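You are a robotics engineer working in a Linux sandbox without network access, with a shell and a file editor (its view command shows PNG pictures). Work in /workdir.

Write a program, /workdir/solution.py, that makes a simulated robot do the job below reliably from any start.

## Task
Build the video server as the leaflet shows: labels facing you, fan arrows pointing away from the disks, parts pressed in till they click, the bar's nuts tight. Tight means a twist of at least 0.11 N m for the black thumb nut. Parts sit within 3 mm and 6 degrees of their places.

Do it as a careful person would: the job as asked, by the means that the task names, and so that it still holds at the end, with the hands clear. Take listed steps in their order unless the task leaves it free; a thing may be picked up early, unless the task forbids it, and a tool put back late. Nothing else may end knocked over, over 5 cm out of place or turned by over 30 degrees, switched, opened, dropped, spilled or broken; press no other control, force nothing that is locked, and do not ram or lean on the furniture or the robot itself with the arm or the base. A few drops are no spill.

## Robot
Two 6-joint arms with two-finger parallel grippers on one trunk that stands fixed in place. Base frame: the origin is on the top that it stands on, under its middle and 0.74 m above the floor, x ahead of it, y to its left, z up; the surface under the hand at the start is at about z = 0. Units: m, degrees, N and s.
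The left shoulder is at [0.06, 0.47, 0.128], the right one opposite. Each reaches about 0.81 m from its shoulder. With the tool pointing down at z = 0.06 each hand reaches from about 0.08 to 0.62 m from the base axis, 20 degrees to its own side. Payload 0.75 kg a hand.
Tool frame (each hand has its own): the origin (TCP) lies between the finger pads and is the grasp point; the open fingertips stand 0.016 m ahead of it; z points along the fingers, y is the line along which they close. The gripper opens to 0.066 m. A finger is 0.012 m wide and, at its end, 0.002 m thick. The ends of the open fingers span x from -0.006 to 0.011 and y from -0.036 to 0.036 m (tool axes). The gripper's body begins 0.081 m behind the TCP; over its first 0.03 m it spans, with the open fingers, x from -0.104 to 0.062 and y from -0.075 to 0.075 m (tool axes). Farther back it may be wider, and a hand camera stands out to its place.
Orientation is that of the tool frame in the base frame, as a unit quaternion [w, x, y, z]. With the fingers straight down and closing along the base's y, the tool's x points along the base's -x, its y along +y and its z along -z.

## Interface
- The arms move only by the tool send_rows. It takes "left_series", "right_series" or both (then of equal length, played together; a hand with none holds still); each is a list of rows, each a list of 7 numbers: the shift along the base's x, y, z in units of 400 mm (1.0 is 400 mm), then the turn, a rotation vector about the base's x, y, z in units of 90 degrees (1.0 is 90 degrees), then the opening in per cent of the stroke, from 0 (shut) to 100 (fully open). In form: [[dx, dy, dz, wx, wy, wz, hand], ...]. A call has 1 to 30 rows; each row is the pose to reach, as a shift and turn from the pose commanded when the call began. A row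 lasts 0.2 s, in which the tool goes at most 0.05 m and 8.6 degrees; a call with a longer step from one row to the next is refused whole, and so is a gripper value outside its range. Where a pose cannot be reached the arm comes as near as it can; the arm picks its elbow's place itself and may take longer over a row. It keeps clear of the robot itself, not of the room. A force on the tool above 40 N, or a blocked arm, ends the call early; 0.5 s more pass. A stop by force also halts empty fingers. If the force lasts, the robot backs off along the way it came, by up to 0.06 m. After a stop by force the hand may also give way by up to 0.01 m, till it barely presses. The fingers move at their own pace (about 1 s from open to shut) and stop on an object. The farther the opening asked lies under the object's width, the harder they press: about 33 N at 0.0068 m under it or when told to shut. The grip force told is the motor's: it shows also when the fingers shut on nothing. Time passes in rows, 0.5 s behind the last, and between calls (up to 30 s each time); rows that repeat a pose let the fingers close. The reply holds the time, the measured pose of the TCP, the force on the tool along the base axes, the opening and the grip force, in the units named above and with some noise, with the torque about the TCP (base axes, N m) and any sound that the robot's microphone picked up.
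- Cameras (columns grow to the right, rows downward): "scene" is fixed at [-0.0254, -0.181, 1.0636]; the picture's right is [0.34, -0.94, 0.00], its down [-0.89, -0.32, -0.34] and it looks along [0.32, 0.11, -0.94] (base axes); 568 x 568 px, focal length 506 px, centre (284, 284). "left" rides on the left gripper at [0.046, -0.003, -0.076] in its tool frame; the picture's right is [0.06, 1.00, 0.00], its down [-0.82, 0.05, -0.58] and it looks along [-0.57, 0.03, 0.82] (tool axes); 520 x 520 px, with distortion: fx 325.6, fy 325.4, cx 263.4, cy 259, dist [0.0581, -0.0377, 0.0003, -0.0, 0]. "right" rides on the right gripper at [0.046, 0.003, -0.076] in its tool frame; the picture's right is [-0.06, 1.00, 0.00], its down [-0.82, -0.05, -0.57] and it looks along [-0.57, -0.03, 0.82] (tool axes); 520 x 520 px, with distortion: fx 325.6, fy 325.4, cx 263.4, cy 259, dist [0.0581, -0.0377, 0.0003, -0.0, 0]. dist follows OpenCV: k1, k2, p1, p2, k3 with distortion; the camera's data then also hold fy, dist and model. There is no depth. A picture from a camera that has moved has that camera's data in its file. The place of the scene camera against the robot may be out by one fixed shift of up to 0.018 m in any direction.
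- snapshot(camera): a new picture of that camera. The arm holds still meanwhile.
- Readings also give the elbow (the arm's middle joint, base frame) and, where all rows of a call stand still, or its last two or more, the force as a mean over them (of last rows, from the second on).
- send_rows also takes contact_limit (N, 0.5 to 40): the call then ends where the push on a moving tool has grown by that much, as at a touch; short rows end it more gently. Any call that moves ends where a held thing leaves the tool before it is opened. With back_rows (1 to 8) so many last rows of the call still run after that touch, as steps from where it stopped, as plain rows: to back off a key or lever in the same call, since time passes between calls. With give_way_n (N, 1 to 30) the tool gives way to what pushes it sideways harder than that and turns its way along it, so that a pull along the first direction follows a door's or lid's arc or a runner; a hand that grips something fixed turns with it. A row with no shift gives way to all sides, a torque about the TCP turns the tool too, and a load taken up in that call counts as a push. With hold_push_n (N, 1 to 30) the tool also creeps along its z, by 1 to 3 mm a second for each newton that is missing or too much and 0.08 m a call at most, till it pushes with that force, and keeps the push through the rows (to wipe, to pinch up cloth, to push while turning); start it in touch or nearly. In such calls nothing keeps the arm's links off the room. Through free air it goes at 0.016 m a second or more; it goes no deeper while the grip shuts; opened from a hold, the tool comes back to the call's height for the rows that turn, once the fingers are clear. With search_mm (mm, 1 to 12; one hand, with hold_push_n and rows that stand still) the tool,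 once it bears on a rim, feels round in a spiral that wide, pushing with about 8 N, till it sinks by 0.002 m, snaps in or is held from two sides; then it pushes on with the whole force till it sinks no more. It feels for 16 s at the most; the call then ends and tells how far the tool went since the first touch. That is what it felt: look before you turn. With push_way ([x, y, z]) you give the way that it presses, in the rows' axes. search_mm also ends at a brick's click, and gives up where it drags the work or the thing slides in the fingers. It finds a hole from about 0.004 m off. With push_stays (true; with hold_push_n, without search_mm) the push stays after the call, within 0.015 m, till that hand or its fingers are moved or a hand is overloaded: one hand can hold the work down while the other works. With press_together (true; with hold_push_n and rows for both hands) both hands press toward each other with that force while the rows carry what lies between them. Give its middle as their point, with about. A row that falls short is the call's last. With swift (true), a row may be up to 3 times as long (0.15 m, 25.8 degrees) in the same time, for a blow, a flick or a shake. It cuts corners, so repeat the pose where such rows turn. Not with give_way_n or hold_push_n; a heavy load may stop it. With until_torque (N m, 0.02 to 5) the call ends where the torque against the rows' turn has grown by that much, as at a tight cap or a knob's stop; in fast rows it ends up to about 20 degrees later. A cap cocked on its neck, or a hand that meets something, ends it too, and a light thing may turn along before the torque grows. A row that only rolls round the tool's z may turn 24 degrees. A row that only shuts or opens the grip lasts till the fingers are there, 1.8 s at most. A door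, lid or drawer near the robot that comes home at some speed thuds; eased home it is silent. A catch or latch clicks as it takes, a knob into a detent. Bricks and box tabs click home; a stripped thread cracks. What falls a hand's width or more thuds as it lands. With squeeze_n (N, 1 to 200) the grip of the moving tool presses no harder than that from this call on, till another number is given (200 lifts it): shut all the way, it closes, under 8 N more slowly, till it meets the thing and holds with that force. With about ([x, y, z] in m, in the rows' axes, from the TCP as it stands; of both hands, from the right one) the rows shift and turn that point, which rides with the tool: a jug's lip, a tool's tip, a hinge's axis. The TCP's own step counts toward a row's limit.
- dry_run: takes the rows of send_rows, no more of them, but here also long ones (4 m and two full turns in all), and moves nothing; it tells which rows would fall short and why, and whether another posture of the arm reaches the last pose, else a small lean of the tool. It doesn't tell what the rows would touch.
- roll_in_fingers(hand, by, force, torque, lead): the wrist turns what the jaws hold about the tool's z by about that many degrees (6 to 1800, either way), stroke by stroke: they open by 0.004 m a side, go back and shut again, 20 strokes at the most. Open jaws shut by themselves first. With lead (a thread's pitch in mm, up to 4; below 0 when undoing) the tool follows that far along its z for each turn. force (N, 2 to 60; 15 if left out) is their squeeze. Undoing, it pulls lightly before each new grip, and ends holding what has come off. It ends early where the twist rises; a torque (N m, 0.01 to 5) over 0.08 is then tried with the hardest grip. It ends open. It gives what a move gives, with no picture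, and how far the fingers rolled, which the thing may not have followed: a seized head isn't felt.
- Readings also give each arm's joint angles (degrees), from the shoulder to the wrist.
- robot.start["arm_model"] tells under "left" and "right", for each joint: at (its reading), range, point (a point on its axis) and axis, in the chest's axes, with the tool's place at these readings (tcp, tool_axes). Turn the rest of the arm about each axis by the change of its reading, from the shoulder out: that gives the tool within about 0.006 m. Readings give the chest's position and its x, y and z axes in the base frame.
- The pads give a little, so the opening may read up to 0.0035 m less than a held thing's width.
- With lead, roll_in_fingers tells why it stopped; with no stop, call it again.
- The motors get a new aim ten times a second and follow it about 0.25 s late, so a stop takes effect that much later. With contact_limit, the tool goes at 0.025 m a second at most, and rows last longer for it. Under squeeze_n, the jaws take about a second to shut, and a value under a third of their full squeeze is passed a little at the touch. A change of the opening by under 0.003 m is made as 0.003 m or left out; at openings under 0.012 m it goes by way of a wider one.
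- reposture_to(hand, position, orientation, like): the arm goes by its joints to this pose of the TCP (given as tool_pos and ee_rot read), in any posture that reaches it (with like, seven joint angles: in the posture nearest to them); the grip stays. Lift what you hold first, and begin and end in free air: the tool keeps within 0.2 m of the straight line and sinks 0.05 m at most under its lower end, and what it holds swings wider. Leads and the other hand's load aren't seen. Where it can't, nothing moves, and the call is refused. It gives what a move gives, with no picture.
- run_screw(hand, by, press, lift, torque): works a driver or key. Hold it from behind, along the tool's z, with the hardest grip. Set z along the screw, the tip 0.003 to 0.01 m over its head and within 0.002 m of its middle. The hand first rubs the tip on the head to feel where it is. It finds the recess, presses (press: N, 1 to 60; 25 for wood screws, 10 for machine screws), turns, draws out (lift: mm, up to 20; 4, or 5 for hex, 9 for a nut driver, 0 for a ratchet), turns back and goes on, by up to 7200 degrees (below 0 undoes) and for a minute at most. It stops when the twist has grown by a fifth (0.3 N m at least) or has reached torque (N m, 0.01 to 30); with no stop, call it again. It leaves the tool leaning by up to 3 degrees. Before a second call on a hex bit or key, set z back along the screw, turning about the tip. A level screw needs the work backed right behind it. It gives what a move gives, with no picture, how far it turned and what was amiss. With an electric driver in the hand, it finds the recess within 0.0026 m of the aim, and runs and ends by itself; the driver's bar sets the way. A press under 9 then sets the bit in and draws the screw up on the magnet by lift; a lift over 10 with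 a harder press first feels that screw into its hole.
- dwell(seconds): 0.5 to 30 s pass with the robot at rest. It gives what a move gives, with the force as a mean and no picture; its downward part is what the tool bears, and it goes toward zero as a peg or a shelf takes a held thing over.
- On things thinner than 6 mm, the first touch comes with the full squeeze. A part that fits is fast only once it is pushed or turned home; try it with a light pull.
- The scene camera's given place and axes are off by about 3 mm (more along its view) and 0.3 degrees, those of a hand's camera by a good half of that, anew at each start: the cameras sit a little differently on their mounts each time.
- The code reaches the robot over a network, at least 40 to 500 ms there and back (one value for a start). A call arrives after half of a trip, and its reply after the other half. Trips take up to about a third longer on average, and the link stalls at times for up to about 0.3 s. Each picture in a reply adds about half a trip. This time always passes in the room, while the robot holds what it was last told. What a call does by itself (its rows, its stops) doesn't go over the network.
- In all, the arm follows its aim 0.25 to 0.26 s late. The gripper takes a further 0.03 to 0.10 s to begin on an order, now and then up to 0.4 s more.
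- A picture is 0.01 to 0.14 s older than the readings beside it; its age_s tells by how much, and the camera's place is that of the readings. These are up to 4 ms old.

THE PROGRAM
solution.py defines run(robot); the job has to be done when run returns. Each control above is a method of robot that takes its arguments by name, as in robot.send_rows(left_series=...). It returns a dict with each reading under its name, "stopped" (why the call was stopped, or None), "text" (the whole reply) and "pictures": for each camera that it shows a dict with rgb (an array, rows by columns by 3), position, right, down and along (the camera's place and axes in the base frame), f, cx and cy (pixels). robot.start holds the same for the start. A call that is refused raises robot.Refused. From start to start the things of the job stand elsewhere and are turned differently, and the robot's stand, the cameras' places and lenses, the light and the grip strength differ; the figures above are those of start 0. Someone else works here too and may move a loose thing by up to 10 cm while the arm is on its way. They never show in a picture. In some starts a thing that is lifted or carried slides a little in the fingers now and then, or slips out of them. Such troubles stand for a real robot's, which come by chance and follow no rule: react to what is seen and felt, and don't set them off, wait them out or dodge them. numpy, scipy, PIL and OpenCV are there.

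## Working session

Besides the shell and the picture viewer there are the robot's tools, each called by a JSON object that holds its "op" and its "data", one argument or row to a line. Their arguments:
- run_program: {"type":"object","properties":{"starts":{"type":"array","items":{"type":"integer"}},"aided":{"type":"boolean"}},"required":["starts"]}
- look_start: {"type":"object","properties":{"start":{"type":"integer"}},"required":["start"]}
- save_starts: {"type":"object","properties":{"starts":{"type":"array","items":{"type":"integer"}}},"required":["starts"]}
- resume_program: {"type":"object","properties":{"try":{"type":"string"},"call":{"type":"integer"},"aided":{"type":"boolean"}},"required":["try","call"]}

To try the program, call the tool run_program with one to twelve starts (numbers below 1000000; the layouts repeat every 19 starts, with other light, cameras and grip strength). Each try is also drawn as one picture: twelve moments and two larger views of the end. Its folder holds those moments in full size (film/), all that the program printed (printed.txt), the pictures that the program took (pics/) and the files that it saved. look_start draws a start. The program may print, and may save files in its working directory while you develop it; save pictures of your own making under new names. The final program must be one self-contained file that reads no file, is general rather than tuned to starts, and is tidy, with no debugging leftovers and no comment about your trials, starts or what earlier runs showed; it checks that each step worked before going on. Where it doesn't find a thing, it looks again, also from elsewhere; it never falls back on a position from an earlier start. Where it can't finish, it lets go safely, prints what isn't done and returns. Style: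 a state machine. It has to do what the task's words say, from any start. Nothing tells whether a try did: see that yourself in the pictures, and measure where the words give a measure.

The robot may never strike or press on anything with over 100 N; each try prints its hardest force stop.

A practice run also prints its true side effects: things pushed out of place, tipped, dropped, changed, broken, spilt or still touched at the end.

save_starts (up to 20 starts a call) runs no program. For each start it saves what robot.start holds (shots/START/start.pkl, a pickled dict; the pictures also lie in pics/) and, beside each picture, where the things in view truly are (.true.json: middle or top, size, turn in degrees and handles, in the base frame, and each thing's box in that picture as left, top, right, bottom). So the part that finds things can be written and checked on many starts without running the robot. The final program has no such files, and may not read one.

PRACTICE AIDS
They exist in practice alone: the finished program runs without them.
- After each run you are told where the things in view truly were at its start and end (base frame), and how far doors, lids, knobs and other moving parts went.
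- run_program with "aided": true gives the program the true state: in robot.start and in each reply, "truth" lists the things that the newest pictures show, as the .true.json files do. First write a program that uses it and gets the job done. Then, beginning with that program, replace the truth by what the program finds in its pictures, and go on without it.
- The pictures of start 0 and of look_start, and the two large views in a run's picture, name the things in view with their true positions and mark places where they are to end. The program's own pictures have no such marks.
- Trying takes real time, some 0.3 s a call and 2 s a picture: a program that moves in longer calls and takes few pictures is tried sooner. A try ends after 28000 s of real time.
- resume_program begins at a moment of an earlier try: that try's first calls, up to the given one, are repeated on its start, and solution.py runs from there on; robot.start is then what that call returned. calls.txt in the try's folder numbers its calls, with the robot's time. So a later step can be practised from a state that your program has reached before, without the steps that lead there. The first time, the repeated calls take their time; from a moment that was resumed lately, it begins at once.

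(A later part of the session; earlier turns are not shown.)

```bash
cd /workdir; cat src/c_models.py
```

```text
# ----------------------------------------------------------------------------
# The kit. Its frame lies on the table under the middle of the chassis, x away
# from the robot and y toward the disks. A part's frame lies in its middle, with
# the kit's axes when the part is built in.
# ----------------------------------------------------------------------------

TABLE, BOARD, STEEL, WHITE = (58, 80, 100), (132, 130, 122), (128, 128, 126), (190, 185, 172)
BLACK, SOOT, GREEN, ORANGE = (34, 32, 33), (12, 12, 12), (26, 76, 36), (170, 80, 28)
LEAF, GOLD = (40, 110, 55), (110, 85, 30)
PURPLE, METAL, HOLDER = (90, 45, 125), (158, 155, 146), (125, 124, 120)
DISK_COLOURS = {"red": (150, 38, 36), "yellow": (185, 140, 22), "green": (40, 125, 58), "blue": (32, 68, 135)}
UNKNOWN = (np.nan,) * 3

BOARD_X, BOARD_Y, BOARD_TOP, FLOOR, PCB = (-130, 170), (-380, 380), 8.0, 15.8, 17.7
MAINBOARD, BACKPLANE = ((-96, 95), (-146, -34)), ((-72, 72), (30, 138))
PCB_Y, CPU_X, PIN_SPAN = -90.0, -64.2, 36.0
MEMORY_XS, CARD_X, POWER_X = (-16.0, 12.0), 42.0, 78.0
FAN_XS, FAN_Y = (-42.0, 42.0), -6.0
DISK_XS, DISK_Y = (-54.0, -18.0, 18.0, 54.0), 84.0
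STUD_X, POST_TOP, STUD_TOP = 84.1, 93.6, 107.7
PIN_STANDS, STAND_TOP = ((135.3, -290.3), (135.3, -340.3)), 17.7
MEMORY_RACKS, CARD_RACK, BAR_RACK = ((-55, -305), (-13, -305)), (32, -310), (10, 205)
DISK_RACKS = ((-50, 305), (-5, 305), (40, 305), (85, 305))


def channels(x, y, length, width, depth, zs, wall, colour):
    """Two facing U's that take the ends of a flat part; the length is over their backs."""
    solids = []
    for end in (-1, 1):
        back = y + end * length / 2
        solids.append(box(around(x, width), sorted((back, back - end * wall)), zs, colour))
        solids += [box(around(x + side * (width - wall) / 2, wall),
                       sorted((back - end * wall, back - end * depth)), zs, colour) for side in (-1, 1)]
    return solids


def chassis_shape():
    solids = [box((-100.5, 100.5), (148.4, 155.2), (BOARD_TOP, 78.1), BLACK),
              box((-100, 100), (-151, -148), (BOARD_TOP, 68.3), (105, 110, 105)),
              box(*MAINBOARD, (FLOOR, PCB), GREEN), box(*BACKPLANE, (FLOOR, PCB), GREEN),
              box(around(CPU_X, 27.8), around(PCB_Y, 27.8), (PCB, 20.9), (150, 135, 112))]
    solids += walls(around(CPU_X, 44.8), around(PCB_Y, 44.8), (PCB, 25.3), 1.5, WHITE)
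    plain = [box((-100, 100), (-150, 150), (BOARD_TOP, FLOOR), STEEL)]
    for side in (-1, 1):
        socket, stud = (CPU_X, PCB_Y + side * PIN_SPAN), (side * STUD_X, DISK_Y)
        solids += [rod(socket, 9.5, (PCB, 25.6), WHITE), rod(socket, 4.1, (25.6, 25.65), SOOT),
                   rod(stud, 4.9, (POST_TOP, STUD_TOP), (160, 145, 110)),
                   rod(stud, 10.4, (POST_TOP - 0.1, POST_TOP), METAL),
                   box(around(side * 98.4, 2), (-148, 150), (BOARD_TOP, 27.9), STEEL)]
        plain.append(rod(stud, 8.9, (FLOOR, POST_TOP - 0.1), (90, 110, 95)))
    for x, length in (*((x, 68) for x in MEMORY_XS), (CARD_X, 92)):
        solids.append(box(around(x, 8.1), around(PCB_Y, length), (PCB, 24), BLACK))
        solids += channels(x, PCB_Y, length + 5.8, 7.3, 6, (PCB, 34.8), 2, WHITE)
    solids += walls(around(POWER_X, 32.5), around(PCB_Y, 97.5), (PCB, 27.8), 3, BLACK)
    for x in FAN_XS:
        solids += walls(around(x, 65.9), around(FAN_Y, 30.8), (FLOOR, 30.9), 2.6, BLACK)
    for x in DISK_XS:
        solids += [box(around(x, 10.5), (DISK_Y - 39, DISK_Y - 6), (PCB, 23), BLACK),
                   box(around(x, 9.5), (DISK_Y + 0.4, DISK_Y + 40), (PCB, 22.6), BLACK)]
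        solids += channels(x, DISK_Y, 106, 20.7, 12.8, (PCB, 56), 2.6, BLACK)
    return Shape(solids, 3.0, plain)


def tray_shape():
    """The board that the kit lies on, with its racks."""
    solids = [box(BOARD_X, BOARD_Y, (0, BOARD_TOP), BOARD)]
    for x, y, length in ((-100.2, -205, 27.4), (-100.2, 205, 22.3), (-80.2, -305.2, 37.6), (-80.2, 305.1, 32.4)):
        solids.append(box(around(x, 10.6), around(y, length), (BOARD_TOP, 8.1), (175, 172, 160)))
    for stand in PIN_STANDS:
        solids += [rod(stand, 12.4, (BOARD_TOP, STAND_TOP), HOLDER),
                   rod(stand, 4.6, (STAND_TOP, STAND_TOP + 0.05), (60, 60, 58))]
    plain = [box(around(BAR_RACK[0] + side * 60, 5), around(BAR_RACK[1], 26), (BOARD_TOP, 17), HOLDER)
             for side in (-1, 1)]
    for rack in MEMORY_RACKS:
        plain += channels(*rack, 74, 7, 6, (BOARD_TOP, 25), 2, HOLDER)
    plain += channels(*CARD_RACK, 98, 7, 6, (BOARD_TOP, 28), 2, HOLDER)
    for rack in DISK_RACKS:
        plain += channels(*rack, 106, 21, 12, (BOARD_TOP, 30), 2.5, HOLDER)
    return Shape(solids, 3.0, plain)


def disk_shape(colour):
    return Shape([box((-7.5, 7.5), (-50, 50), (-32, 38), colour)], plain=[box((-2, 2), (4, 38), (-38, -32), BLACK)],
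                 marks=[box((-7.55, -7.5), (-31, 31), (-7.7, 32.2), (170, 168, 165)),
                        box((-5.7, 5.7), (-44, -27.8), (38, 38.05), WHITE)])


def memory_shape():
    solids = [box((-0.8, 0.8), (-34, 34), (-11, 15), LEAF), box((-0.8, 0.8), (-34, 34), (-15, -11), GOLD)]
    solids += [box((-2, 2), around(y * 15.5, 9.8), (-4.1, 5.1), BLACK) for y in (-1.5, -0.5, 0.5, 1.5)]
    return Shape(solids, 1.5, marks=[box((-0.85, -0.8), (-29.5, 0.6), (5.3, 14.2), WHITE)])


def card_shape():
    solids = [box((-0.8, 0.8), (-46, 46), (-21, 26), PURPLE), box((-0.8, 0.8), (-46, 46), (-26, -21), GOLD)]
    solids += [box((-5, 5), around(side * 27, 13.8), (-1.2, 11.2), (165, 130, 40)) for side in (-1, 1)]
    solids += [box((-2, 2), around(y * 23.8, 10), (-15.7, -6.6), BLACK) for y in (-1.5, -0.5, 0.5, 1.5)]
    return Shape(solids, 1.5, marks=[box((-0.85, -0.8), (-42, -15), (15, 24), WHITE)])


def power_shape():
    return Shape([box((-13, 13), (-46, 46), (-23, 23), ORANGE)],
                 marks=[box((-9, 9), (-39.5, 39.5), (23, 23.05), (105, 50, 20)),
                        box((-13.05, -13), (-33, 33), (-2, 18.4), WHITE)])


def fan_shape():
    return Shape([box((-30, 30), (-12.5, 12.5), (-30, 30), BLACK)], 1.5,
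                 marks=[prism([(-11.2, -1), (0, -11.2), (11.2, -1)], (30, 30.05), WHITE),
                        box((-4.5, 4.5), (-1, 10), (30, 30.05), WHITE),
                        rod((0, 0), 21.8, (-12.6, -12.5), (185, 185, 182), axis=1)])


def sink_shape():
    base, lug = -8.0, -6.5
    solids = [box((-20, 20), (-20, 20), (-14, base), METAL)]
    solids += [box(around((k - 4.5) * 4.33, 1.3), (-20, 20), (base, 14), (175, 172, 165)) for k in range(10)]
    for side in (-1, 1):
        solids += [box((-9.3, 9.3), sorted((side * 20, side * 43)), (lug - 3, lug), METAL),
                   rod((0, side * PIN_SPAN), 4.2, (lug, lug + 0.05), (45, 42, 38))]
    return Shape(solids, 1.5, [box((-19, 19), (-18.5, 18.5), (base, 6), (65, 62, 58))])


def bar_shape():
    solids = [box((-93, 93), (-9, 9), (-3, 3), (170, 170, 160))]
    solids += [rod((side * STUD_X, 0), 5.9, (3, 3.05), (70, 70, 66)) for side in (-1, 1)]
    return Shape(solids)


CHASSIS, TRAY = chassis_shape(), tray_shape()
TABLE_TOP = Shape([], plain=[box((-420, 420), (-700, 700), (-20, 0), TABLE)])
DISKS = {name: disk_shape(colour) for name, colour in DISK_COLOURS.items()}
MEMORY, CARD, POWER, FAN, SINK, BAR = (
    memory_shape(), card_shape(), power_shape(), fan_shape(), sink_shape(), bar_shape())
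PIN = Shape([rod((0, 0), 13, (-1.5, 10.5), WHITE), rod((0, 0), 4, (-10.5, -1.5), WHITE)], 1.2)
NUT = Shape([rod((0, 0), 19.5, (-6, 6), BLACK), rod((0, 0), 5.5, (-6.05, 6.05), SOOT)])
LEAFLET = Shape([prism([(0, 0), (144, 263), (147, 261), (4, 0)], (-212, 212), (175, 165, 150), axis=1)], 3.0,
                [box((4, 175), (-212, 212), (0, 3), UNKNOWN)])
LEAFLET_PLACE = shift(200, 10, 0)
UNSURVEYED = Shape([], plain=[box((-480, 540), (-720, 720), (0, 95), UNKNOWN),
                              prism([(165, 0), (325, 300), (540, 300), (540, 0)], (-270, 290), UNKNOWN, axis=1)])
WALLS = Shape([], plain=[box((0, 160), (-100, 1400), (0, 500), UNKNOWN), box((-900, 0), (-160, 0), (0, 500), UNKNOWN)])
WALLS_PLACE = shift(385, -585, 0)

# The robot's own mounts, in its base frame.
STAND = Shape([], plain=[rod((0, 0), 100, (0, 110), UNKNOWN), rod((-10, 0), 55, (0, 500), UNKNOWN),
                         *(solid for y in (-470, 470) for solid in (
                             rod((60, y), 215, (0, 15), UNKNOWN), rod((60, y), 140, (0, 170), UNKNOWN)))])


# ----------------------------------------------------------------------------
# The hand, in the tool frame
# ----------------------------------------------------------------------------

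STROKE, TIP = 66.0, np.array([3.8, 0.0, 16.0])
FINGER_SECTIONS = ((16, -0.9, 8.5, -0.1, 0.5), (-20, -14.1, 20.4, 3.6, 18), (-40, -22, 27, 5.5, 24),
                   (-52, -25, 30, 6, 25), (-78, -22, 25, 6, 25))


def finger_solids(width, colour, grown=0.0):
    solids = []
    for side in (-1, 1):
        rings = [[(x, side * (width / 2 + y), z) for x, y in
                  ((low - grown, inner - grown), (high + grown, inner - grown),
                   (high + grown, outer + grown), (low - grown, outer + grown))]
                 for z, low, high, inner, outer in FINGER_SECTIONS]
        solids += [Solid(a, b, colour) for a, b in zip(rings, rings[1:])]
    return solids


@functools.lru_cache(32)
def finger_mask(width):
    """The fingers as something that hides what lies behind them."""
    return Shape([], plain=finger_solids(width, UNKNOWN, grown=0.5))


def fingertip_shape(width):
    """The fingers with edges to fit at their ends."""
    ends = finger_solids(width, BLACK)[::len(FINGER_SECTIONS) - 1]
    return Shape(ends, 1.0, finger_solids(width + 1, UNKNOWN)[1:len(FINGER_SECTIONS) - 1]
                 + finger_solids(width + 1, UNKNOWN)[len(FINGER_SECTIONS):])


HAND_BODY = [box((-21, 25), (-76, 76), (-101, -76), BLACK), box((25, 62), (-13, 13), (-95, -74), BLACK),
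             box((-40, 14), (-25, 25), (-140, -88), BLACK), box((-42, 40), (-35, 35), (-215, -135), BLACK),
             prism([(-110, -97), (-92, -97), (-40, -118), (-40, -136), (-78, -141), (-120, -122)],
                   (-25, 25), BLACK, axis=1)]
BACKDROP = Body(Shape([], plain=[box((-400, 400), (-400, 400), (60, 70), (170, 180, 185))]), np.eye(4))
```

```bash
cd /workdir; cat src/d_vision.py
```

```text
# ----------------------------------------------------------------------------
# Pictures, and fitting shapes to their edges
# ----------------------------------------------------------------------------

class View:
    """A picture with its lens, the camera's pose and what is known to be in it: the
    scenery, and the riders, whose poses are given in the camera's frame."""

    def __init__(self, picture, pose, scenery=(), riders=()):
        self.rgb, self.pose, self.scenery, self.riders = picture["rgb"], pose, scenery, riders
        self.focal = np.array([picture["f"], picture.get("fy", picture["f"])], float)
        self.centre = np.array([picture["cx"], picture["cy"]], float)
        self.lens = np.array(picture.get("dist", np.zeros(5)), float)
        self.size = np.array(self.rgb.shape[1::-1])

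    def scene(self, bodies=()):
        return [*bodies, *(body for body in self.scenery if body not in bodies),
                *(Body(rider.shape, self.pose @ rider.pose) for rider in self.riders)]

    def bend(self, xy):
        x, y = xy[..., 0], xy[..., 1]
        k1, k2, p1, p2, k3 = self.lens
        r = np.minimum(x * x + y * y, 1.8)
        radial = 1 + r * (k1 + r * (k2 + r * k3))
        return np.stack([x * radial + 2 * p1 * x * y + p2 * (r + 2 * x * x),
                         y * radial + 2 * p2 * x * y + p1 * (r + 2 * y * y)], -1)

    def pixels(self, xy):
        return self.bend(xy) * self.focal + self.centre

    def slopes(self, pixels):
        bent = (np.asarray(pixels, float) - self.centre) / self.focal
        xy = bent
        for _ in range(4):
            xy = xy + bent - self.bend(xy)
        return xy

    def project(self, points):
        local = apply(inv(self.pose), points)
        return self.pixels(local[..., :2] / np.maximum(local[..., 2:], 1.0))

    def inside(self, pixels, margin=0):
        return np.all((pixels >= margin) & (pixels <= self.size - 1 - margin), -1)

    def rays(self, pixels):
        xy = self.slopes(pixels)
        return np.concatenate([xy, np.ones_like(xy[..., :1])], -1) @ self.pose[:3, :3].T

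    def on_level(self, pixels, height):
        rays, eye = self.rays(pixels), self.pose[:3, 3]
        return eye + rays * (height - eye[2]) / np.minimum(rays[..., 2:], -1e-3)

    def smoothed(self, sigma):
        return cv2.GaussianBlur(self.rgb.astype(np.float32), (0, 0), sigma)

    def cast(self, scene, xy):
        """For rays of these slopes: the depth, the body hit and its colour."""
        xy = xy.astype(np.float32)
        order = np.argsort(xy[:, 0])
        x, y = xy[order].T
        rays = np.stack([x, y, np.ones_like(x)])
        depth = np.full(len(x), np.inf, np.float32)
        hit = np.full(len(x), -1)
        colour = np.full((len(x), 3), np.nan, np.float32)
        for index, body in enumerate(scene):
            shape, local = body.shape, inv(self.pose) @ body.pose
            corners = apply(local, shape.corners)
            flat = corners[:, :2] / np.maximum(corners[:, 2:], 1e-3)
            low, high = np.minimum.reduceat(flat, shape.starts), np.maximum.reduceat(flat, shape.starts)
            ahead = np.maximum.reduceat(corners[:, 2], shape.starts) > 0
            first, last = np.searchsorted(x, low[:, 0]), np.searchsorted(x, high[:, 0])
            for k in np.flatnonzero(ahead & (last > first)):
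                band = y[first[k]:last[k]]
                ids = first[k] + np.flatnonzero((band > low[k, 1]) & (band < high[k, 1]))
                if not len(ids):
                    continue
                solid = shape.solids[k]
                normals = solid.planes[:, :3] @ local[:3, :3].T
                offsets = solid.planes[:, 3] + normals @ local[:3, 3]
                front = offsets < 0
                if not front.any():
                    continue
                nearness = (normals / offsets[:, None]).astype(np.float32) @ rays[:, ids]
                enter, leave = nearness[front].min(0), nearness[~front].max(0, initial=1e-9)
                got = (enter > leave) & (enter * depth[ids] > 1)
                face = nearness[front][:, got].argmin(0)
                shade = 0.7 + 0.3 * solid.planes[front, :3] @ body.pose[2, :3]
                ids = ids[got]
                depth[ids], hit[ids] = 1 / enter[got], index
                colour[ids] = shade[face, None] * solid.colour
        back = np.argsort(order)
        return depth[back], hit[back], colour[back]

    def sees(self, scene, points, slack=1.0):
        local = apply(inv(self.pose), points)
        xy = local[:, :2] / np.maximum(local[:, 2:], 1.0)
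        return ((local[:, 2] > 1) & self.inside(self.pixels(xy), 3)
                & (self.cast(scene, xy)[0] > local[:, 2] - slack))


def sample(image, pixels):
    pixels = pixels.astype(np.float32)
    flat = pixels.reshape(len(pixels), -1, 2)
    values = cv2.remap(image, flat[..., 0], flat[..., 1], cv2.INTER_LINEAR, borderMode=cv2.BORDER_REPLICATE)
    return values.reshape(pixels.shape[:-1] + image.shape[2:])


class Edges:
    """How well a picture shows the edges of some bodies, as they are shifted sideways.

    Across each edge the expected run of colours is compared with the picture. The bodies
    are taken to move together, by a step about the pivot."""

    HALF = 7

    def __init__(self, view, scene, bodies, pivot, reach=5.0, grain=1.0, most=700, marks_only=False):
        self.count = 0
        self.pitch = pitch = 0.5 * grain
        eye, to_camera = view.pose[:3, 3], inv(view.pose)
        points, tangents = [], []
        for body in bodies:
            shape = body.shape
            ways = unit(apply(inv(body.pose), eye) - shape.points)
            facing = np.einsum("nkj,nj->nk", shape.sides, ways) > 0
            shown = np.where(shape.smooth, facing[:, 0] != facing[:, 1], facing.any(1))
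            if marks_only:
                shown &= (shape.outward * ways).sum(1) > 0.33
            points.append(apply(body.pose, shape.points[shown]))
            tangents.append(shape.tangents[shown] @ body.pose[:3, :3].T)
        points, tangents = np.vstack(points), np.vstack(tangents)
        ids = np.flatnonzero(view.inside(view.project(points), 3 + 3 * grain))
        ids = ids[np.random.default_rng(0).permutation(len(ids))[:4 * most]]
        ids = ids[view.sees(scene, points[ids], 0.4)][:int(1.6 * most)]
        if not len(ids):
            return
        local, along = apply(to_camera, points[ids]), tangents[ids] @ view.pose[:3, :3]
        xy = local[:, :2] / local[:, 2:]
        way = unit(along[:, :2] - xy * along[:, 2:])
        across = way[:, ::-1] * [-1, 1]
        pixel = 1 / view.focal[0]

        # The expected profiles, blurred like the picture.
        spots = (np.arange(-self.HALF - 3, self.HALF + 3) + 0.5) * pitch
        colours = view.cast(scene, (xy[:, None] + across[:, None] * spots[:, None] * pixel).reshape(-1, 2))[2]
        jumps = np.diff(colours.reshape(len(ids), -1, 3), axis=1)
        own = norm(jumps[:, self.HALF + 2], axis=1)
        keep = np.flatnonzero((own > 9) & np.isfinite(jumps).all((1, 2)))[:most]
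        if not len(keep):
            return
        lag = np.arange(-self.HALF - 2, self.HALF + 3)
        kernel = np.exp(-0.5 * ((lag[2:-2, None] - lag) / 2.2) ** 2)
        window = np.exp(-0.5 * (lag[2:-2] / 4.5) ** 2)
        expected = np.einsum("ij,njc->nic", kernel / kernel[self.HALF].sum(), jumps[keep])
        ids, local, xy, way, across = ids[keep], local[keep], xy[keep], way[keep], across[keep]

        # The profiles in the picture, and their likeness to the expected ones at each shift.
        span = int(np.ceil(reach / pitch))
        spots = (np.arange(-self.HALF - span - 1, self.HALF + span + 1) + 0.5) * pitch * pixel
        lines = xy[:, None] + across[:, None] * spots[:, None]
        image = view.smoothed(0.65 * grain)
        seen = sum(sample(image, view.pixels(lines + way[:, None] * k * grain * pixel)) for k in (-1.2, 0, 1.2)) / 3
        seen = np.lib.stride_tricks.sliding_window_view(np.diff(seen, axis=1), 2 * self.HALF + 1, axis=1)
        strength = np.sqrt(np.einsum("nic,i->n", expected ** 2, window))
        energy = np.einsum("nsci,nsci,i->ns", seen, seen, window.astype(np.float32))
        overlap = np.einsum("nsci,nic->ns", seen, (expected * window[:, None]).astype(np.float32))
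        floor = 2.5 ** 2 + (0.12 * strength) ** 2
        self.likeness = overlap / strength[:, None] / np.sqrt(energy + floor[:, None])
        self.shifts = np.arange(-span, span + 1) * pitch
        self.weight = np.minimum(own[keep] / 45, 1.0)
        self.count, self.points = len(ids), points[ids]
        pull = np.c_[across, -(across * xy).sum(1)] / local[:, 2:] / pixel @ view.pose[:3, :3].T
        self.jacobian = np.c_[pull, rad(np.cross(self.points - pivot, pull))]

    def likeness_at(self, steps):
        """Each edge's likeness after each of these steps."""
        index = np.rint((self.jacobian @ steps.T - self.shifts[0]) / self.pitch).astype(int)
        values = np.take_along_axis(self.likeness, np.clip(index, 0, len(self.shifts) - 1), 1)
        return np.where((index >= 0) & (index < len(self.shifts)), values, 0)

    def merit(self, steps):
        return self.weight @ np.maximum(self.likeness_at(steps), 0) ** 2

    def offsets(self, step, sigma):
        """Where each edge is found near its place after the step, and how surely."""
        now = self.jacobian @ step
        odds = np.exp(12 * (self.likeness - 0.55) - 0.5 * ((self.shifts - now[:, None]) / sigma) ** 2)
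        total = odds.sum(1) + 1e-12
        found = odds @ self.shifts / total
        return found, self.weight * total / (total + 3) / (1 + ((found - now) / sigma) ** 2)


class Fit:
    """The step that lays edges on a picture, its information, the bias that the prior gave
    it and the share of edges found."""

    def __init__(self, edge_sets, prior, start=None, search=0):
        edge_sets = [e for e in edge_sets if e.count]
        self.step, self.bias, self.information = np.zeros(6), np.zeros(6), np.zeros((6, 6))
        self.share, self.count = 0.0, sum(e.weight.sum() for e in edge_sets)
        if not edge_sets:
            return
        centre = np.zeros(6) if start is None else start
        stiffness, step = inv(prior), np.zeros(6)
        if search:
            step = self.best_guess(edge_sets, prior, search)
        for sigma in (4, 3, 2.5, 2, 2, 2):
            information, pull = np.zeros((6, 6)), np.zeros(6)
            for e in edge_sets:
                found, weight = e.offsets(step, sigma * e.pitch)
                weight = weight / (1.6 * e.pitch) ** 2 / np.sqrt(1 + e.count / 60)
                information += e.jacobian.T * weight @ e.jacobian
                pull += e.jacobian.T * weight @ found
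            step = np.linalg.solve(information + stiffness, pull + stiffness @ centre)
        self.step, self.information = step, information
        self.bias = step - np.linalg.solve(information + 0.02 * stiffness, pull + 0.02 * stiffness @ centre)
        self.share = sum(e.weight @ np.clip(e.likeness_at(step[None])[:, 0] * 2.5 - 0.75, 0, 1)
                         for e in edge_sets) / self.count

    @staticmethod
    def best_guess(edge_sets, prior, tries):
        rng, root = np.random.default_rng(1), np.linalg.cholesky(prior)
        steps = np.vstack([np.zeros(6), rng.normal(size=(tries, 6)) @ root.T])
        for scale in (0.4, 0.2, 0.1, 0):
            merit = sum(e.merit(steps) for e in edge_sets)
            merit *= 1 - 0.01 * (np.linalg.solve(root, steps.T) ** 2).sum(0)
            best = steps[np.argsort(-merit)[:8]]
            steps = np.vstack([best, np.repeat(best, tries // 16, 0)
                               + scale * rng.normal(size=(8 * (tries // 16), 6)) @ root.T])
        return best[0]


def align(views, bodies, pivot, prior, move_views=False, finest=1.0):
    """Lays the bodies on their edges in the views, from coarse to fine. Moves either the
    bodies together or the views. Returns the last fit, with the whole step."""
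    points = np.vstack([apply(body.pose, body.shape.points[::3]) for body in bodies])
    steps = np.linalg.cholesky(prior).T[:, None]
    blur = size = 0.0
    for view in views:
        shown = points[view.inside(view.project(points))]
        if len(shown):
            moved = shown + steps[..., :3] + np.cross(rad(steps[..., 3:]), shown - pivot)
            blur = max(blur, np.median(norm(view.project(moved) - view.project(shown), axis=(0, 2))))
            size = max(size, np.ptp(view.project(shown), axis=0).max())
    grains = [grain for grain, least in ((5, 10), (3, 4.5), (1.8, 1.8))
              if blur > least and finest < grain < size / 14] + [finest]
    total = np.zeros(6)
    for stage, grain in enumerate(grains):
        reach = 4.5 * grain if stage else np.clip(2.4 * blur, 4 * grain, 45)
        edge_sets = [Edges(view, view.scene(bodies), bodies, pivot, reach, grain, 700 if grain < 2 else 350)
                     for view in views]
        fit = Fit(edge_sets, prior, -total, search=500 if stage == 0 and blur > 1.8 else 0)
        motion = nudged(shift(*pivot), fit.step) @ shift(*-pivot)
        for thing in views if move_views else bodies:
            thing.pose = (inv(motion) if move_views else motion) @ thing.pose
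        total, pivot = total + fit.step, apply(inv(motion) if move_views else motion, pivot)
    fit.step = total
    return fit
```

```bash
cd /workdir; cat src/e_kinematics.py src/f_relief.py
```

```text
# ----------------------------------------------------------------------------
# An arm's kinematics, and its calibration against the kit
# ----------------------------------------------------------------------------

def spin(axis, angles):
    """Rotation matrices about a main axis, for any array of angles."""
    c, s = np.cos(rad(angles)), np.sin(rad(angles))
    i, j = (axis + 1) % 3, (axis + 2) % 3
    matrices = np.zeros(np.shape(angles) + (3, 3))
    matrices[..., axis, axis] = 1
    matrices[..., i, i], matrices[..., j, j], matrices[..., j, i], matrices[..., i, j] = c, c, s, -s
    return matrices


class Chain:
    """The six joints of one arm, in the robot's base frame. All methods take arrays."""

    UPPER, FORE, HAND, CRANK = 305.85, 300.0, 199.7, 11.227
    LOW, HIGH = np.array([-175, -104, 2, -175, 10, -175.0]), np.array([175, 70, 178, 175, 126, 175.0])
    TO_TOOL = ry(90)[:3, :3]

    def __init__(self, side):
        self.sign = 1 if side == "right" else -1
        self.shoulder = np.array([60.0, -470.0 * self.sign, 128.0])

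    def links(self, q):
        """The tool's pose, and a point and the direction of each joint's axis."""
        q, sign = np.moveaxis(q, -1, 0), self.sign
        waist = spin(2, sign * q[0])
        upper, fore = waist @ spin(1, q[1] + self.CRANK - 90), waist @ spin(1, q[1] + q[2] - 90)
        rolled = fore @ spin(0, sign * q[3])
        hand = rolled @ spin(1, q[4]) @ spin(0, sign * q[5])
        elbow = self.shoulder + self.UPPER * upper[..., 0]
        wrist = elbow + self.FORE * fore[..., 0]
        pose = np.zeros(q.shape[1:] + (4, 4))
        pose[..., :3, :3], pose[..., :3, 3], pose[..., 3, 3] = hand @ self.TO_TOOL, wrist + self.HAND * hand[..., 0], 1
        shoulder = np.broadcast_to(self.shoulder, elbow.shape)
        points = np.stack([shoulder, shoulder, elbow, wrist, wrist, wrist], -2)
        axes = np.stack([sign * waist[..., 2], waist[..., 1], waist[..., 1],
                         sign * fore[..., 0], rolled[..., 1], sign * hand[..., 0]], -2)
        return pose, points, axes

    def tool(self, q):
        return self.links(q)[0]

    def jacobian(self, q, point):
        """The step of a frame at this point of the hand for a degree of each joint."""
        _, points, axes = self.links(q)
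        return np.c_[rad(np.cross(axes, point - points)), axes].T

    def joints(self, pose):
        """Joint angles for a tool pose; not a number where it is out of reach."""
        wrist = pose[..., :3, 3] - self.HAND * pose[..., :3, 2] - self.shoulder
        heading = deg(np.arctan2(wrist[..., 1], wrist[..., 0]))
        cosine = ((wrist ** 2).sum(-1) - self.UPPER ** 2 - self.FORE ** 2) / (2 * self.UPPER * self.FORE)
        bend = np.arccos(np.where(np.abs(cosine) <= 1, cosine, np.nan))
        rise = np.arctan2(wrist[..., 2], np.hypot(wrist[..., 0], wrist[..., 1]))
        rise = rise + np.arctan2(self.FORE * np.sin(bend), self.UPPER + self.FORE * np.cos(bend))
        lean, bend = 90 - deg(rise) - self.CRANK, deg(bend) + self.CRANK
        fore = spin(2, heading) @ spin(1, lean + bend - 90)
        m = np.swapaxes(fore, -1, -2) @ pose[..., :3, :3] @ self.TO_TOOL.T
        roll, twist = deg(np.arctan2(m[..., 1, 0], -m[..., 2, 0])), deg(np.arctan2(m[..., 0, 1], m[..., 0, 2]))
        return np.stack([self.sign * heading, lean, bend, self.sign * roll,
                         deg(np.arccos(np.clip(m[..., 0, 0], -1, 1))), self.sign * twist], -1)


class Calibration:
    """Where an arm truly is: its base in the kit's frame, the offsets of its joints and
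    the place of its camera, fitted to all sightings of the kit."""

    PRIOR = spread(40, 40, 2, 0.3, 0.3, 5, *[2.0] * 6, 2, 2, 2, 0.3, 0.3, 0.3)
    SCATTER = spread(0.25, 0.25, 0.25, 0.06, 0.06, 0.06)

    def __init__(self, chain, base, mount):
        self.chain, self.first_base, self.first_mount = chain, base, mount
        self.sightings, self.covariance = [], self.PRIOR
        self.take(np.zeros(18))

    def take(self, values):
        self.values, self.offsets = values, values[6:12]
        self.base, self.mount = nudged(self.first_base, values[:6]), nudged(self.first_mount, values[12:])

    def camera(self, q):
        return self.base @ self.chain.tool(q + self.offsets) @ self.mount

    def joints(self, camera):
        return self.chain.joints(inv(self.base) @ camera @ inv(self.mount)) - self.offsets

    def linearised(self, q):
        """The camera's pose, and its steps for changes of the fitted values."""
        hand, points, axes = self.chain.links(q + self.offsets)
        hand, points, axes = self.base @ hand, apply(self.base, points), axes @ self.base[:3, :3].T
        pose = hand @ self.mount
        jacobian = np.zeros((6, 18))
        points, axes = np.vstack([np.tile(self.base[:3, 3], (3, 1)), points]), np.vstack([np.eye(3), axes])
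        jacobian[:3, :3], jacobian[:3, 12:15], jacobian[3:, 15:] = np.eye(3), hand[:3, :3], hand[:3, :3]
        jacobian[:3, 3:12], jacobian[3:, 3:12] = rad(np.cross(axes, pose[:3, 3] - points)).T, axes.T
        return pose, jacobian

    def doubt(self, q):
        jacobian = self.linearised(q)[1]
        return jacobian @ self.covariance @ jacobian.T + self.SCATTER

    def add(self, q, camera, information):
        self.sightings.append((q, camera, information @ inv(np.eye(6) + self.SCATTER @ information)))
        for k in range(3 if len(self.sightings) < 15 else 1):
            stiffness = inv(self.PRIOR)
            pull = -stiffness @ self.values
            for q, camera, information in self.sightings:
                pose, jacobian = self.linearised(q)
                miss = step_between(pose, camera)
                if k or len(self.sightings) >= 15:
                    information = information / (1 + miss @ information @ miss / 40)
                stiffness += jacobian.T @ information @ jacobian
                pull += jacobian.T @ information @ miss
            self.covariance = inv(stiffness)
            self.take(self.values + self.covariance @ pull)


# ----------------------------------------------------------------------------
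# Keeping clear of things: a height map, and points on the hand's skin
# ----------------------------------------------------------------------------

TIGHT, ROOMY, TRAVEL = range(3)


def skin(solids, spacing):
    """Points on the edges and faces of some solids."""
    points = [Shape(solids, spacing).points]
    for solid in solids:
        low, high = solid.corners.min(0), solid.corners.max(0)
        axes = [np.linspace(a, b, int((b - a) / spacing) + 2) for a, b in zip(low, high)]
        grid = np.stack(np.meshgrid(*axes), -1).reshape(-1, 3)
        depth = (grid @ solid.planes[:, :3].T - solid.planes[:, 3]).max(1)
        points += [grid[(depth < 0.01) & (depth > -0.6 * spacing)], solid.corners]
    points = np.vstack(points)
    return points[np.unique(np.rint(points / (0.7 * spacing)), axis=0, return_index=True)[1]]


@functools.lru_cache(64)
def hand_skin(width):
    """Points on the hand, and how fine a clearance each is given: 0 at the fingertips."""
    fingers = finger_solids(width, BLACK)
    tips, rest = skin(fingers[::len(FINGER_SECTIONS) - 1], 2.8), skin(fingers, 7)
    corners = np.vstack([solid.corners for solid in fingers])
    groups = (np.vstack([tips[tips[:, 2] > -5], corners[corners[:, 2] > 0]]), rest[rest[:, 2] <= -5],
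              np.vstack([skin(HAND_BODY, 16), *(solid.corners for solid in HAND_BODY)]))
    return np.vstack(groups).astype(np.float32), np.repeat(range(3), [len(g) for g in groups])


class Relief:
    """The heights of some bodies on a millimetre grid, and the same grown sideways."""

    LOW, SIZE = np.array([-480, -720]), (1020, 1440)
    RADII = (0, 2, 4, 10, 20, 40)
    MAPS = np.array([[1, 2, 3], [2, 3, 4], [3, 3, 4]])
    HEADROOM = np.array([[0.6, 2.5, 7], [0.6, 4, 12], [10, 10, 16]], np.float32)

    def __init__(self, bodies, ground=None):
        self.heights = np.zeros(self.SIZE, np.uint8) if ground is None else ground.heights.copy()
        for body in bodies:
            for solid in body.shape.solids:
                self.draw(solid, body.pose)

    def draw(self, solid, pose):
        corners = apply(pose, solid.corners)
        flat = corners[:, :2] - self.LOW
        low = np.clip(np.rint(flat.min(0)), 0, self.SIZE).astype(int)
        high = np.clip(np.rint(flat.max(0)) + 1, 0, self.SIZE).astype(int)
        if corners[:, 2].max() < 0.5 or (high <= low).any():
            return
        mask = np.zeros(high - low, np.uint8)
        cv2.fillConvexPoly(mask, cv2.convexHull(np.rint((flat - low)[:, ::-1] * 8).astype(np.int32)), 1, shift=3)
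        x, y = np.ogrid[low[0]:high[0], low[1]:high[1]]
        top = np.full(mask.shape, corners[:, 2].max(), np.float32)
        for normal, offset in zip(solid.planes[:, :3] @ pose[:3, :3].T, solid.planes[:, 3]):
            if 0.3 < normal[2] < 0.9999:
                level = offset + normal @ pose[:3, 3] - normal[0] * (x + self.LOW[0]) - normal[1] * (y + self.LOW[1])
                top = np.minimum(top, level / normal[2])
        window = self.heights[low[0]:high[0], low[1]:high[1]]
        np.maximum(window, np.clip(np.rint(top), 0, 255).astype(np.uint8) * mask, out=window)

    def grown(self):
        kernels = [cv2.getStructuringElement(kind, (3, 3)) for kind in (cv2.MORPH_CROSS, cv2.MORPH_RECT)]
        maps, heights = [self.heights], self.heights
        for radius in range(1, self.RADII[-1] + 1):
            heights = cv2.dilate(heights, kernels[radius % 5 in (2, 4)])
            if radius in self.RADII:
                maps.append(heights)
        return np.array(maps).ravel()

    def height(self, x, y, maps=0):
        i = np.clip((x + (0.5 - float(self.LOW[0]))).astype(np.int32), 0, self.SIZE[0] - 1)
        j = np.clip((y + (0.5 - float(self.LOW[1]))).astype(np.int32), 0, self.SIZE[1] - 1)
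        cells = self.grown if np.any(maps) else self.heights.ravel()
        return cells[i * self.SIZE[1] + j + np.int32(self.heights.size) * np.asarray(maps, np.int32)]

    def above(self, poses, points, maps=0, headroom=0):
        """For each pose, how far the lowest of its points lies above the heights."""
        points = np.vstack([points.T, np.ones(len(points))]).astype(np.float32)
        poses, gaps = np.asarray(poses, np.float32).reshape(-1, 4, 4), [np.zeros(0)]
        for k in range(0, len(poses), 64):
            x, y, z = (poses[k:k + 64, axis] @ points for axis in range(3))
            heights = self.height(x, y, maps)
            gaps.append((z - headroom - np.where(heights == 255, np.float32(400), heights)).min(1))
        return np.concatenate(gaps)

    def admits(self, poses, width, ease):
        """Whether the hand is clear at each of these tool poses."""
        points, kinds = hand_skin(round(width))
        maps, headroom = self.MAPS[ease][kinds], self.HEADROOM[ease][kinds]
        free = self.above(poses, points[::9], maps[::9], headroom[::9]) > 0
        free[free] = self.above(poses[free], points, maps, headroom) > 0
        return free
```

```bash
cd /workdir; cat src/g_arm.py
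```

```text
# ----------------------------------------------------------------------------
# An arm: moving it to where it is meant to be, and looking with its camera
# ----------------------------------------------------------------------------

class Trouble(Exception):
    """A step did not go as planned."""


def camera_pose(picture):
    pose = shift(*1000 * np.array(picture["position"]))
    pose[:3, :3] = Rotation.from_matrix(np.c_[picture["right"], picture["down"], picture["along"]]).as_matrix()
    return pose


class Encoder:
    """Turns a picture's camera pose, which is finer and newer than the last reading, into a
    reading. The two differ by a mount on the tool and by a shift in the base frame."""

    def __init__(self):
        self.rows, self.values, self.turns = [np.c_[np.zeros((3, 3)), 0.15 * np.eye(3)]], [np.zeros(3)], []

    def tool(self, reading, camera):
        self.rows.append(np.c_[reading[:3, :3], np.eye(3)])
        self.values.append(camera[:3, 3] - reading[:3, 3])
        self.turns.append(reading[:3, :3].T @ camera[:3, :3])
        places = np.linalg.lstsq(np.vstack(self.rows), np.concatenate(self.values), rcond=None)[0]
        self.mount = shift(*places[:3])
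        self.mount[:3, :3] = Rotation.from_matrix(self.turns).mean().as_matrix()
        return shift(*-places[3:]) @ camera @ inv(self.mount)


class Lag:
    """How far each joint stays behind its aim: a sag, and a friction band on the side of its
    last motion. Both grow with the arm's weight on the joint, and are learnt from the readings."""

    TYPICAL = np.array([[0, 0, 0.12, 0], [0, -1.5, 0.17, 0.8], [0, -1.35, 0.15, 0.62],
                        [0, -4.5, 0.1, 2], [0, -4.5, 0.15, 2], [0, -5, 0.14, 2]])
    NOISE = np.array([0.12, 0.14, 0.21, 0.14, 0.19, 0.18])
    GIVE = np.array([0.18, 0.18, 0.157, 0.62, 0.62, 0.62])
    PRESLIDE = 0.07

    def __init__(self, chain):
        self.chain, self.values = chain, self.TYPICAL.copy()
        self.covariance = np.array([spread(0.1, 0.01 + 0.22 * abs(sag), 0.04, 0.01 + 0.2 * band)
                                    for _, sag, _, band in self.TYPICAL])
        self.side, self.moved, self.weight = np.zeros(6), np.zeros(6), 0.0

    def terms(self, q, side):
        """What the values are multiplied by, and the sag under the load."""
        pose, points, axes = self.chain.links(q)
        elbow, wrist, hand, load = (np.cross(point - points, axes)[:, 2] / 1000 for point in (
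            points[2], points[3], apply(pose, (-10, 0, -100)), pose[:3, 3]))
        lever = hand + 0.3 * wrist + 0.5 * elbow * (np.arange(6) < 2)
        return np.c_[np.ones(6), lever, side, side * np.abs(lever)], -self.GIVE * self.weight * load

    def aim(self, q, side=np.zeros(6)):
        terms, sag = self.terms(q, side)
        return q + sag + (terms * self.values).sum(1)

    def aims(self, q, path):
        aims, steps = [], np.diff([q, *path], axis=0)
        for step, goal in zip(steps, path):
            self.side = np.clip(self.side + step / self.PRESLIDE, -1, 1)
            aims.append(self.aim(goal, self.side))
        self.moved = np.abs(steps).sum(0)
        self.covariance[:, 0, 0] += min(0.015 + 0.001 * norm(self.moved), 0.06) ** 2
        return np.array(aims)

    def learn(self, q, aim):
        terms, misses = self.terms(q, self.side)[0], aim - self.aim(q, self.side)
        for j in np.flatnonzero((np.abs(self.side) == 1) & (self.moved > 0.4) & (np.abs(misses) < 1)):
            covariance = self.covariance[j]
            gain = covariance @ terms[j] / (terms[j] @ covariance @ terms[j] + self.NOISE[j] ** 2)
            self.values[j] += gain * misses[j]
            covariance -= np.outer(gain, terms[j] @ covariance)


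class Arm:
    """All poses are true ones of the tool, in the kit's frame."""

    HOME = np.array([10.0, -25.0, 105.0, 0.0, 100.0, 0.0])
    EFFORT = np.array([1, 1, 1, 0.7, 0.7, 0.5])
    SWEET_SPOT = 17

    def __init__(self, robot, side, world):
        self.robot, self.side, self.world, self.chain = robot, side, world, Chain(side)
        self.lag, self.opening, self.load, self.sounds = Lag(self.chain), STROKE, None, []
        self.read(robot.start)
        self.encoder = Encoder()
        self.encoder.tool(self.reading, camera_pose(robot.start["pictures"][side]))
        self.mount, self.patch = self.encoder.mount, np.eye(4)
        self.calibration = Calibration(self.chain, world.stand.pose, self.mount)
        self.aim = None

    # Readings and kinematics

    def read(self, reply):
        w, x, y, z = reply[self.side + "_ee_rot"]
        self.reading = shift(*1000 * np.array(reply[self.side + "_tool_pos"]))
        self.reading[:3, :3] = Rotation.from_quat([x, y, z, w]).as_matrix()
        q = self.chain.joints(self.reading)
        self.q = q if np.isfinite(q).all() else np.delete(reply[self.side + "_joint angles"], 2)
        self.width = 1000 * reply[self.side + "_width"]
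        self.force = np.array(reply[self.side + "_ft_force"])
        self.reply = reply
        self.sounds += reply.get("heard", "").replace(",", " ").split()

    def pose_at(self, q):
        return self.patch @ self.calibration.camera(q) @ inv(self.mount)

    @property
    def pose(self):
        return self.pose_at(self.q)

    def joints(self, poses):
        return self.calibration.joints(inv(self.patch) @ poses @ self.mount)

    def slack(self, q):
        """How many degrees these postures are from the arm's limits; below 0 if beyond."""
        ends = np.minimum(q - self.chain.LOW, self.chain.HIGH - q).min(-1) - 2.5
        return np.nan_to_num(np.minimum(ends, q[..., 2] - self.chain.CRANK - 9), nan=-1)

    # Motion

    def sync(self, aim):
        """Sets the commanded pose outright, as needed after the robot has altered it."""
        pose = self.chain.tool(aim)
        x, y, z, w = Rotation.from_matrix(pose[:3, :3]).as_quat().tolist()
        self.read(self.robot.reposture_to(hand=self.side, position=(pose[:3, 3] / 1000).tolist(),
                                          orientation=[w, x, y, z]))
        self.aim = aim

    def play(self, aims, **options):
        """Sends joint aims as rows. Returns why they were stopped, if they were."""
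        if self.aim is None:
            self.sync(self.lag.aim(self.q))
        smooth = [self.aim]
        for aim in aims:
            gap, angle = gap_between(self.chain.tool(smooth[-1]), self.chain.tool(aim))
            smooth += list(np.linspace(smooth[-1], aim, 2 + int(max(gap / 49, angle / 8.4)))[1:])
        for first in range(1, len(smooth), 30):
            origin, chunk = self.chain.tool(self.aim), smooth[first:first + 30]
            rows = [[*(step_between(origin, self.chain.tool(aim)) / np.repeat([400, 90], 3)).tolist(),
                     float(np.clip(100 * self.opening / STROKE, 0, 100))] for aim in chunk]
            self.read(self.robot.send_rows(**{self.side + "_series": rows}, **options))
            self.aim = chunk[-1]
            if self.reply["stopped"] or "short" in self.reply["text"]:
                self.aim = None
                return self.reply["stopped"] or "fell short"

    def paced(self, path, speed):
        """Rows along a fine path of postures, starting and ending gently."""
        poses = self.chain.tool(path)
        gaps = norm(np.diff(poses[:, :3, 3], axis=0), axis=1) / (0.2 * speed)
        angles = deg(norm(np.diff(poses[:, :3, :3], axis=0), axis=(1, 2))) / 2 ** 0.5 / min(7.6, 1 + speed / 12)
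        length = np.r_[0, np.cumsum(np.maximum(gaps, angles) + 1e-9)]
        rows = 1
        while True:
            pace = np.minimum(np.minimum(np.arange(1, rows + 1), np.arange(rows, 0, -1)) * 0.4 + (speed < 70), 1)
            if pace.sum() >= length[-1]:
                marks = np.cumsum(pace) / pace.sum() * length[-1]
                return [np.array([np.interp(mark, length, joint) for joint in path.T]) for mark in marks]
            rows += 1

    def line(self, start, goal):
        """Postures along the straight way between two poses."""
        step = step_between(start, goal)
        path = self.joints(np.array([nudged(start, step * t) for t in np.linspace(0, 1, 12)]))
        if not np.isfinite(path).all():
            raise Trouble("the way is out of reach")
        return path

    def follow(self, legs, free=True, settle=2, **options):
        """Runs legs of (path, speed). Free motion teaches the lag and must not be stopped."""
        rows = [row for path, speed in legs for row in self.paced(path, speed)]
        aims = self.lag.aims(self.q, rows + rows[-1:] * settle)
        stopped = self.play(aims, **options)
        if stopped and free:
            raise Trouble("the arm was stopped: " + stopped)
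        if free:
            self.lag.learn(self.q, self.aim)
        return stopped

    def slide(self, goal, speed=60, **options):
        return self.follow([(self.line(self.pose, goal), speed)], **options)

    def settle_at(self, goal, tolerance=0.7):
        """Goes to a pose, and again if it lands too far beside it."""
        for attempt in range(4):
            self.slide(shift(z=0.4 * (2 - attempt)) @ goal, 60)
            miss = step_between(goal, self.pose)
            if norm(miss[:2]) < tolerance * (1 + 0.2 * attempt):
                break

    def push(self, force, seconds=0.6, **options):
        """Presses straight down, with the rows standing still."""
        rows = [[0.0] * 6 + [100 * self.opening / STROKE]] * round(seconds / 0.2)
        way = (self.reading @ inv(self.pose))[:3, :3] @ -Z
        self.read(self.robot.send_rows(**{self.side + "_series": rows}, hold_push_n=force,
                                       push_way=way.tolist(), **options))
        self.aim = None

    def grip(self, opening):
        self.opening = opening
        return self.play([self.lag.aim(self.q) if self.aim is None else self.aim])

    def clear(self, q, relief, ease=TRAVEL):
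        """Whether the arm, with its load, is clear of everything in these postures."""
        poses = self.pose_at(q)
        free = relief.admits(poses, max(self.opening, self.width), ease)
        if self.load:
            free &= relief.above(poses @ self.load.in_hand, self.load.kind.skin, 3, 8) > 0
        _, joints, _ = self.chain.links(q + self.calibration.offsets)
        forearm = apply(self.calibration.base, np.linspace(joints[:, 2], joints[:, 3], 8))
        heights = relief.height(forearm[..., 0], forearm[..., 1], 5)
        return free & (forearm[..., 2] - 45 > heights).all(0)

    def route(self, start, goal):
        """The shortest clear way between two postures: straight, or by raised ones."""
        relief = self.world.relief(self.load)
        lift = np.array([0, -1, 0, 0, 1, 0])

        def raised(q):
            return [np.clip(q + k * lift, self.chain.LOW + 3, self.chain.HIGH - 3) for k in (5, 10, 18, 30)]

        def fine(a, b):
            return np.linspace(a, b, 3 + int(np.abs(a - b) @ [1, 1, 0.8, 0.4, 0.4, 0.25]))

        def length(way):
            return sum(12 + norm((a - b) * self.EFFORT) for a, b in zip(way, way[1:]))

        @functools.cache
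        def passable(a, b):
            blocked = ~self.clear(fine(np.array(a), np.array(b)), relief)
            if a == tuple(start):
                blocked &= ~np.logical_and.accumulate(blocked & (np.arange(len(blocked)) < 3))
            return not blocked[:-1].any()

        ups, downs = raised(start), raised(goal)
        vias = [[], *([q] for q in ups + downs), *([a, b] for a in ups for b in downs),
                *([a, np.r_[middle[0], self.HOME[1:5], middle[5]], b] for a in ups[1::2] for b in downs[1::2]
                  for middle in [(a + b) / 2])]
        for way in sorted(([start, *via, goal] for via in vias), key=length):
            if all(passable(tuple(a), tuple(b)) for a, b in zip(way, way[1:])):
                return [fine(a, b) for a, b in zip(way, way[1:])]
        raise Trouble("there is no clear way")

    def travel(self, goal, before=()):
        """Goes to a posture through free air, after the given legs."""
        start = before[-1][0][-1] if before else self.q
        self.follow([*before, *((path, 220) for path in self.route(start, goal))])
        self.patch = np.eye(4)

    # Sight

    def snap(self):
        picture = self.robot.snapshot(camera=self.side)["pictures"][self.side]
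        q = self.q = self.chain.joints(self.encoder.tool(self.reading, camera_pose(picture)))
        if self.load:
            self.load.pose = self.pose @ self.load.in_hand
        view = View(picture, self.patch @ self.calibration.camera(q), self.world.bodies(),
                    [Body(finger_mask(round(self.width)), inv(self.mount))])
        view.q = q
        return view

    def look(self):
        """A picture, with its pose corrected by the kit's edges. It also teaches the calibration."""
        self.patch = np.eye(4)
        view = self.snap()
        expected = view.pose
        fit = align([view], [self.world.kit], expected[:3, 3], self.calibration.doubt(view.q), move_views=True)
        view.fit = fit
        if fit.share > 0.35 and fit.count > 25:
            self.calibration.add(view.q, nudged(view.pose, fit.bias), fit.information)
            self.patch = view.pose @ inv(self.calibration.camera(view.q))
        else:
            view.pose = expected
        return view

    def vantage(self, point, distance, dislike=lambda ways: 0, slants=(0, 15, 30, 45), near=None):
        """A posture from which the camera sees the point. Dislike rates the ways of looking."""
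        circle = np.arange(0, 360, 22.5)
        slant, azimuth, roll = (a.ravel() for a in np.meshgrid(slants, circle, circle))
        cameras = np.tile(np.eye(4), (len(slant), 1, 1))
        cameras[:, :3, :3] = spin(2, azimuth) @ spin(1, 180 - slant) @ spin(2, roll)
        ways = cameras[:, :3, 2].copy()
        cameras[:, :3, 3] = point - distance * ways
        q = self.calibration.joints(cameras @ rx(-self.SWEET_SPOT))
        cost = norm((q - (self.q if near is None else near)) * self.EFFORT, axis=1) + 0.6 * slant + dislike(ways)
        order = np.flatnonzero((self.slack(q) > 0) & ((slant > 0) | (azimuth == 0)))
        order = order[np.argsort(cost[order])]
        relief, screen = self.world.relief(self.load), self.world.relief(self.load, *self.world.hazards)
        sight = np.outer(np.linspace(0, distance - 25, 80), Z)
        for first in range(0, len(order), 24):
            ids = order[first:first + 24]
            ids = ids[self.clear(q[ids], relief) & (screen.above(cameras[ids], sight) > 0)]
            if len(ids):
                return q[ids[0]]
        raise Trouble("there is no place to look from")

    def find_kit(self):
        """The first sighting of the kit, which is told by its two green boards."""
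        for k in range(6):
            self.travel(self.vantage(np.array([10.0, 0, 20]) + 30 * (k % 3) * self.chain.sign * Y, 340,
                                     lambda ways: 90 * norm(ways - rz(25 * (k % 2))[:3, :3] @ [0.4, 0, -0.9], axis=1)))
            view = self.snap()
            for pose in [inv(place) @ view.pose for place in green_places(view)]:
                view.pose = pose
                pivot = view.on_level(view.centre - [0, 100], PCB)
                align([view], [self.world.kit], pivot, spread(9, 9, 7, 2.5, 2.5, 2.5), move_views=True, finest=2)
                fit = align([view], [self.world.kit], view.pose[:3, 3], spread(3, 3, 3, 0.7, 0.7, 0.7), move_views=True)
                if fit.share > 0.42:
                    self.calibration.add(view.q, view.pose, fit.information)
                    self.world.stand.pose = self.calibration.base
                    view.fit = fit
                    return view
        raise Trouble("the kit is not to be seen")

    def find_fingers(self, views):
        """Corrects the camera's place on the hand by the open fingers in some pictures."""
        fingers = Body(fingertip_shape(self.width), np.eye(4))
        views = [copy.copy(view) for view in views]
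        for view in views:
            view.pose, view.scenery, view.riders = self.mount, [BACKDROP], []
        fit = align(views, [fingers], self.mount[:3, 3], spread(1.8, 1.4, 2.2, 0.15, 0.15, 0.15))
        if fit.share > 0.3:
            self.mount = inv(fingers.pose) @ self.mount
        return fit


def green_places(view):
    """Poses of the kit that lay its boards on the green in a picture, the best first."""
    pitch = 6.0
    xs, ys = np.arange(-330, 330, pitch), np.arange(-420, 420, pitch)
    points = np.stack(np.meshgrid(xs, ys, [PCB], indexing="ij"), -1).reshape(-1, 3)
    colours = sample(view.smoothed(1.5), view.project(points).reshape(len(xs), len(ys), 2))
    shown = view.sees(view.scene()[-1:], points).reshape(len(xs), len(ys))
    green = colours[..., 1] > 1.25 * np.maximum(colours[..., 0], colours[..., 2]) + 2
    evidence = (shown * np.where(green, 1, -0.25)).astype(np.float32)
    grid = np.stack(np.meshgrid(np.arange(-162, 163, pitch), np.arange(-240, 241, pitch), indexing="ij"), -1)
    peaks = []
    for yaw in (-12, -6, 0, 6, 12):
        x, y = np.moveaxis(grid @ rz(yaw)[:2, :2], -1, 0)
        pattern = np.full(x.shape, -0.7, np.float32)
        for (x0, x1), (y0, y1) in (MAINBOARD, BACKPLANE):
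            pattern[(x > x0) & (x < x1) & (y > y0) & (y < y1)] = 1
        score = cv2.filter2D(evidence, -1, pattern, borderType=cv2.BORDER_CONSTANT)
        peaks += [(score[i, j] * (1 - abs(yaw) / 200), xs[i], ys[j], yaw)
                  for i, j in np.argwhere((score == cv2.dilate(score, np.ones((15, 15)))) & (score > 0))]
    places = []
    for _, x, y, yaw in sorted(peaks, reverse=True):
        if all(norm(place[:2, 3] - (x, y)) > 40 for place in places):
            places.append(shift(x, y) @ rz(yaw))
    return places[:3]
```

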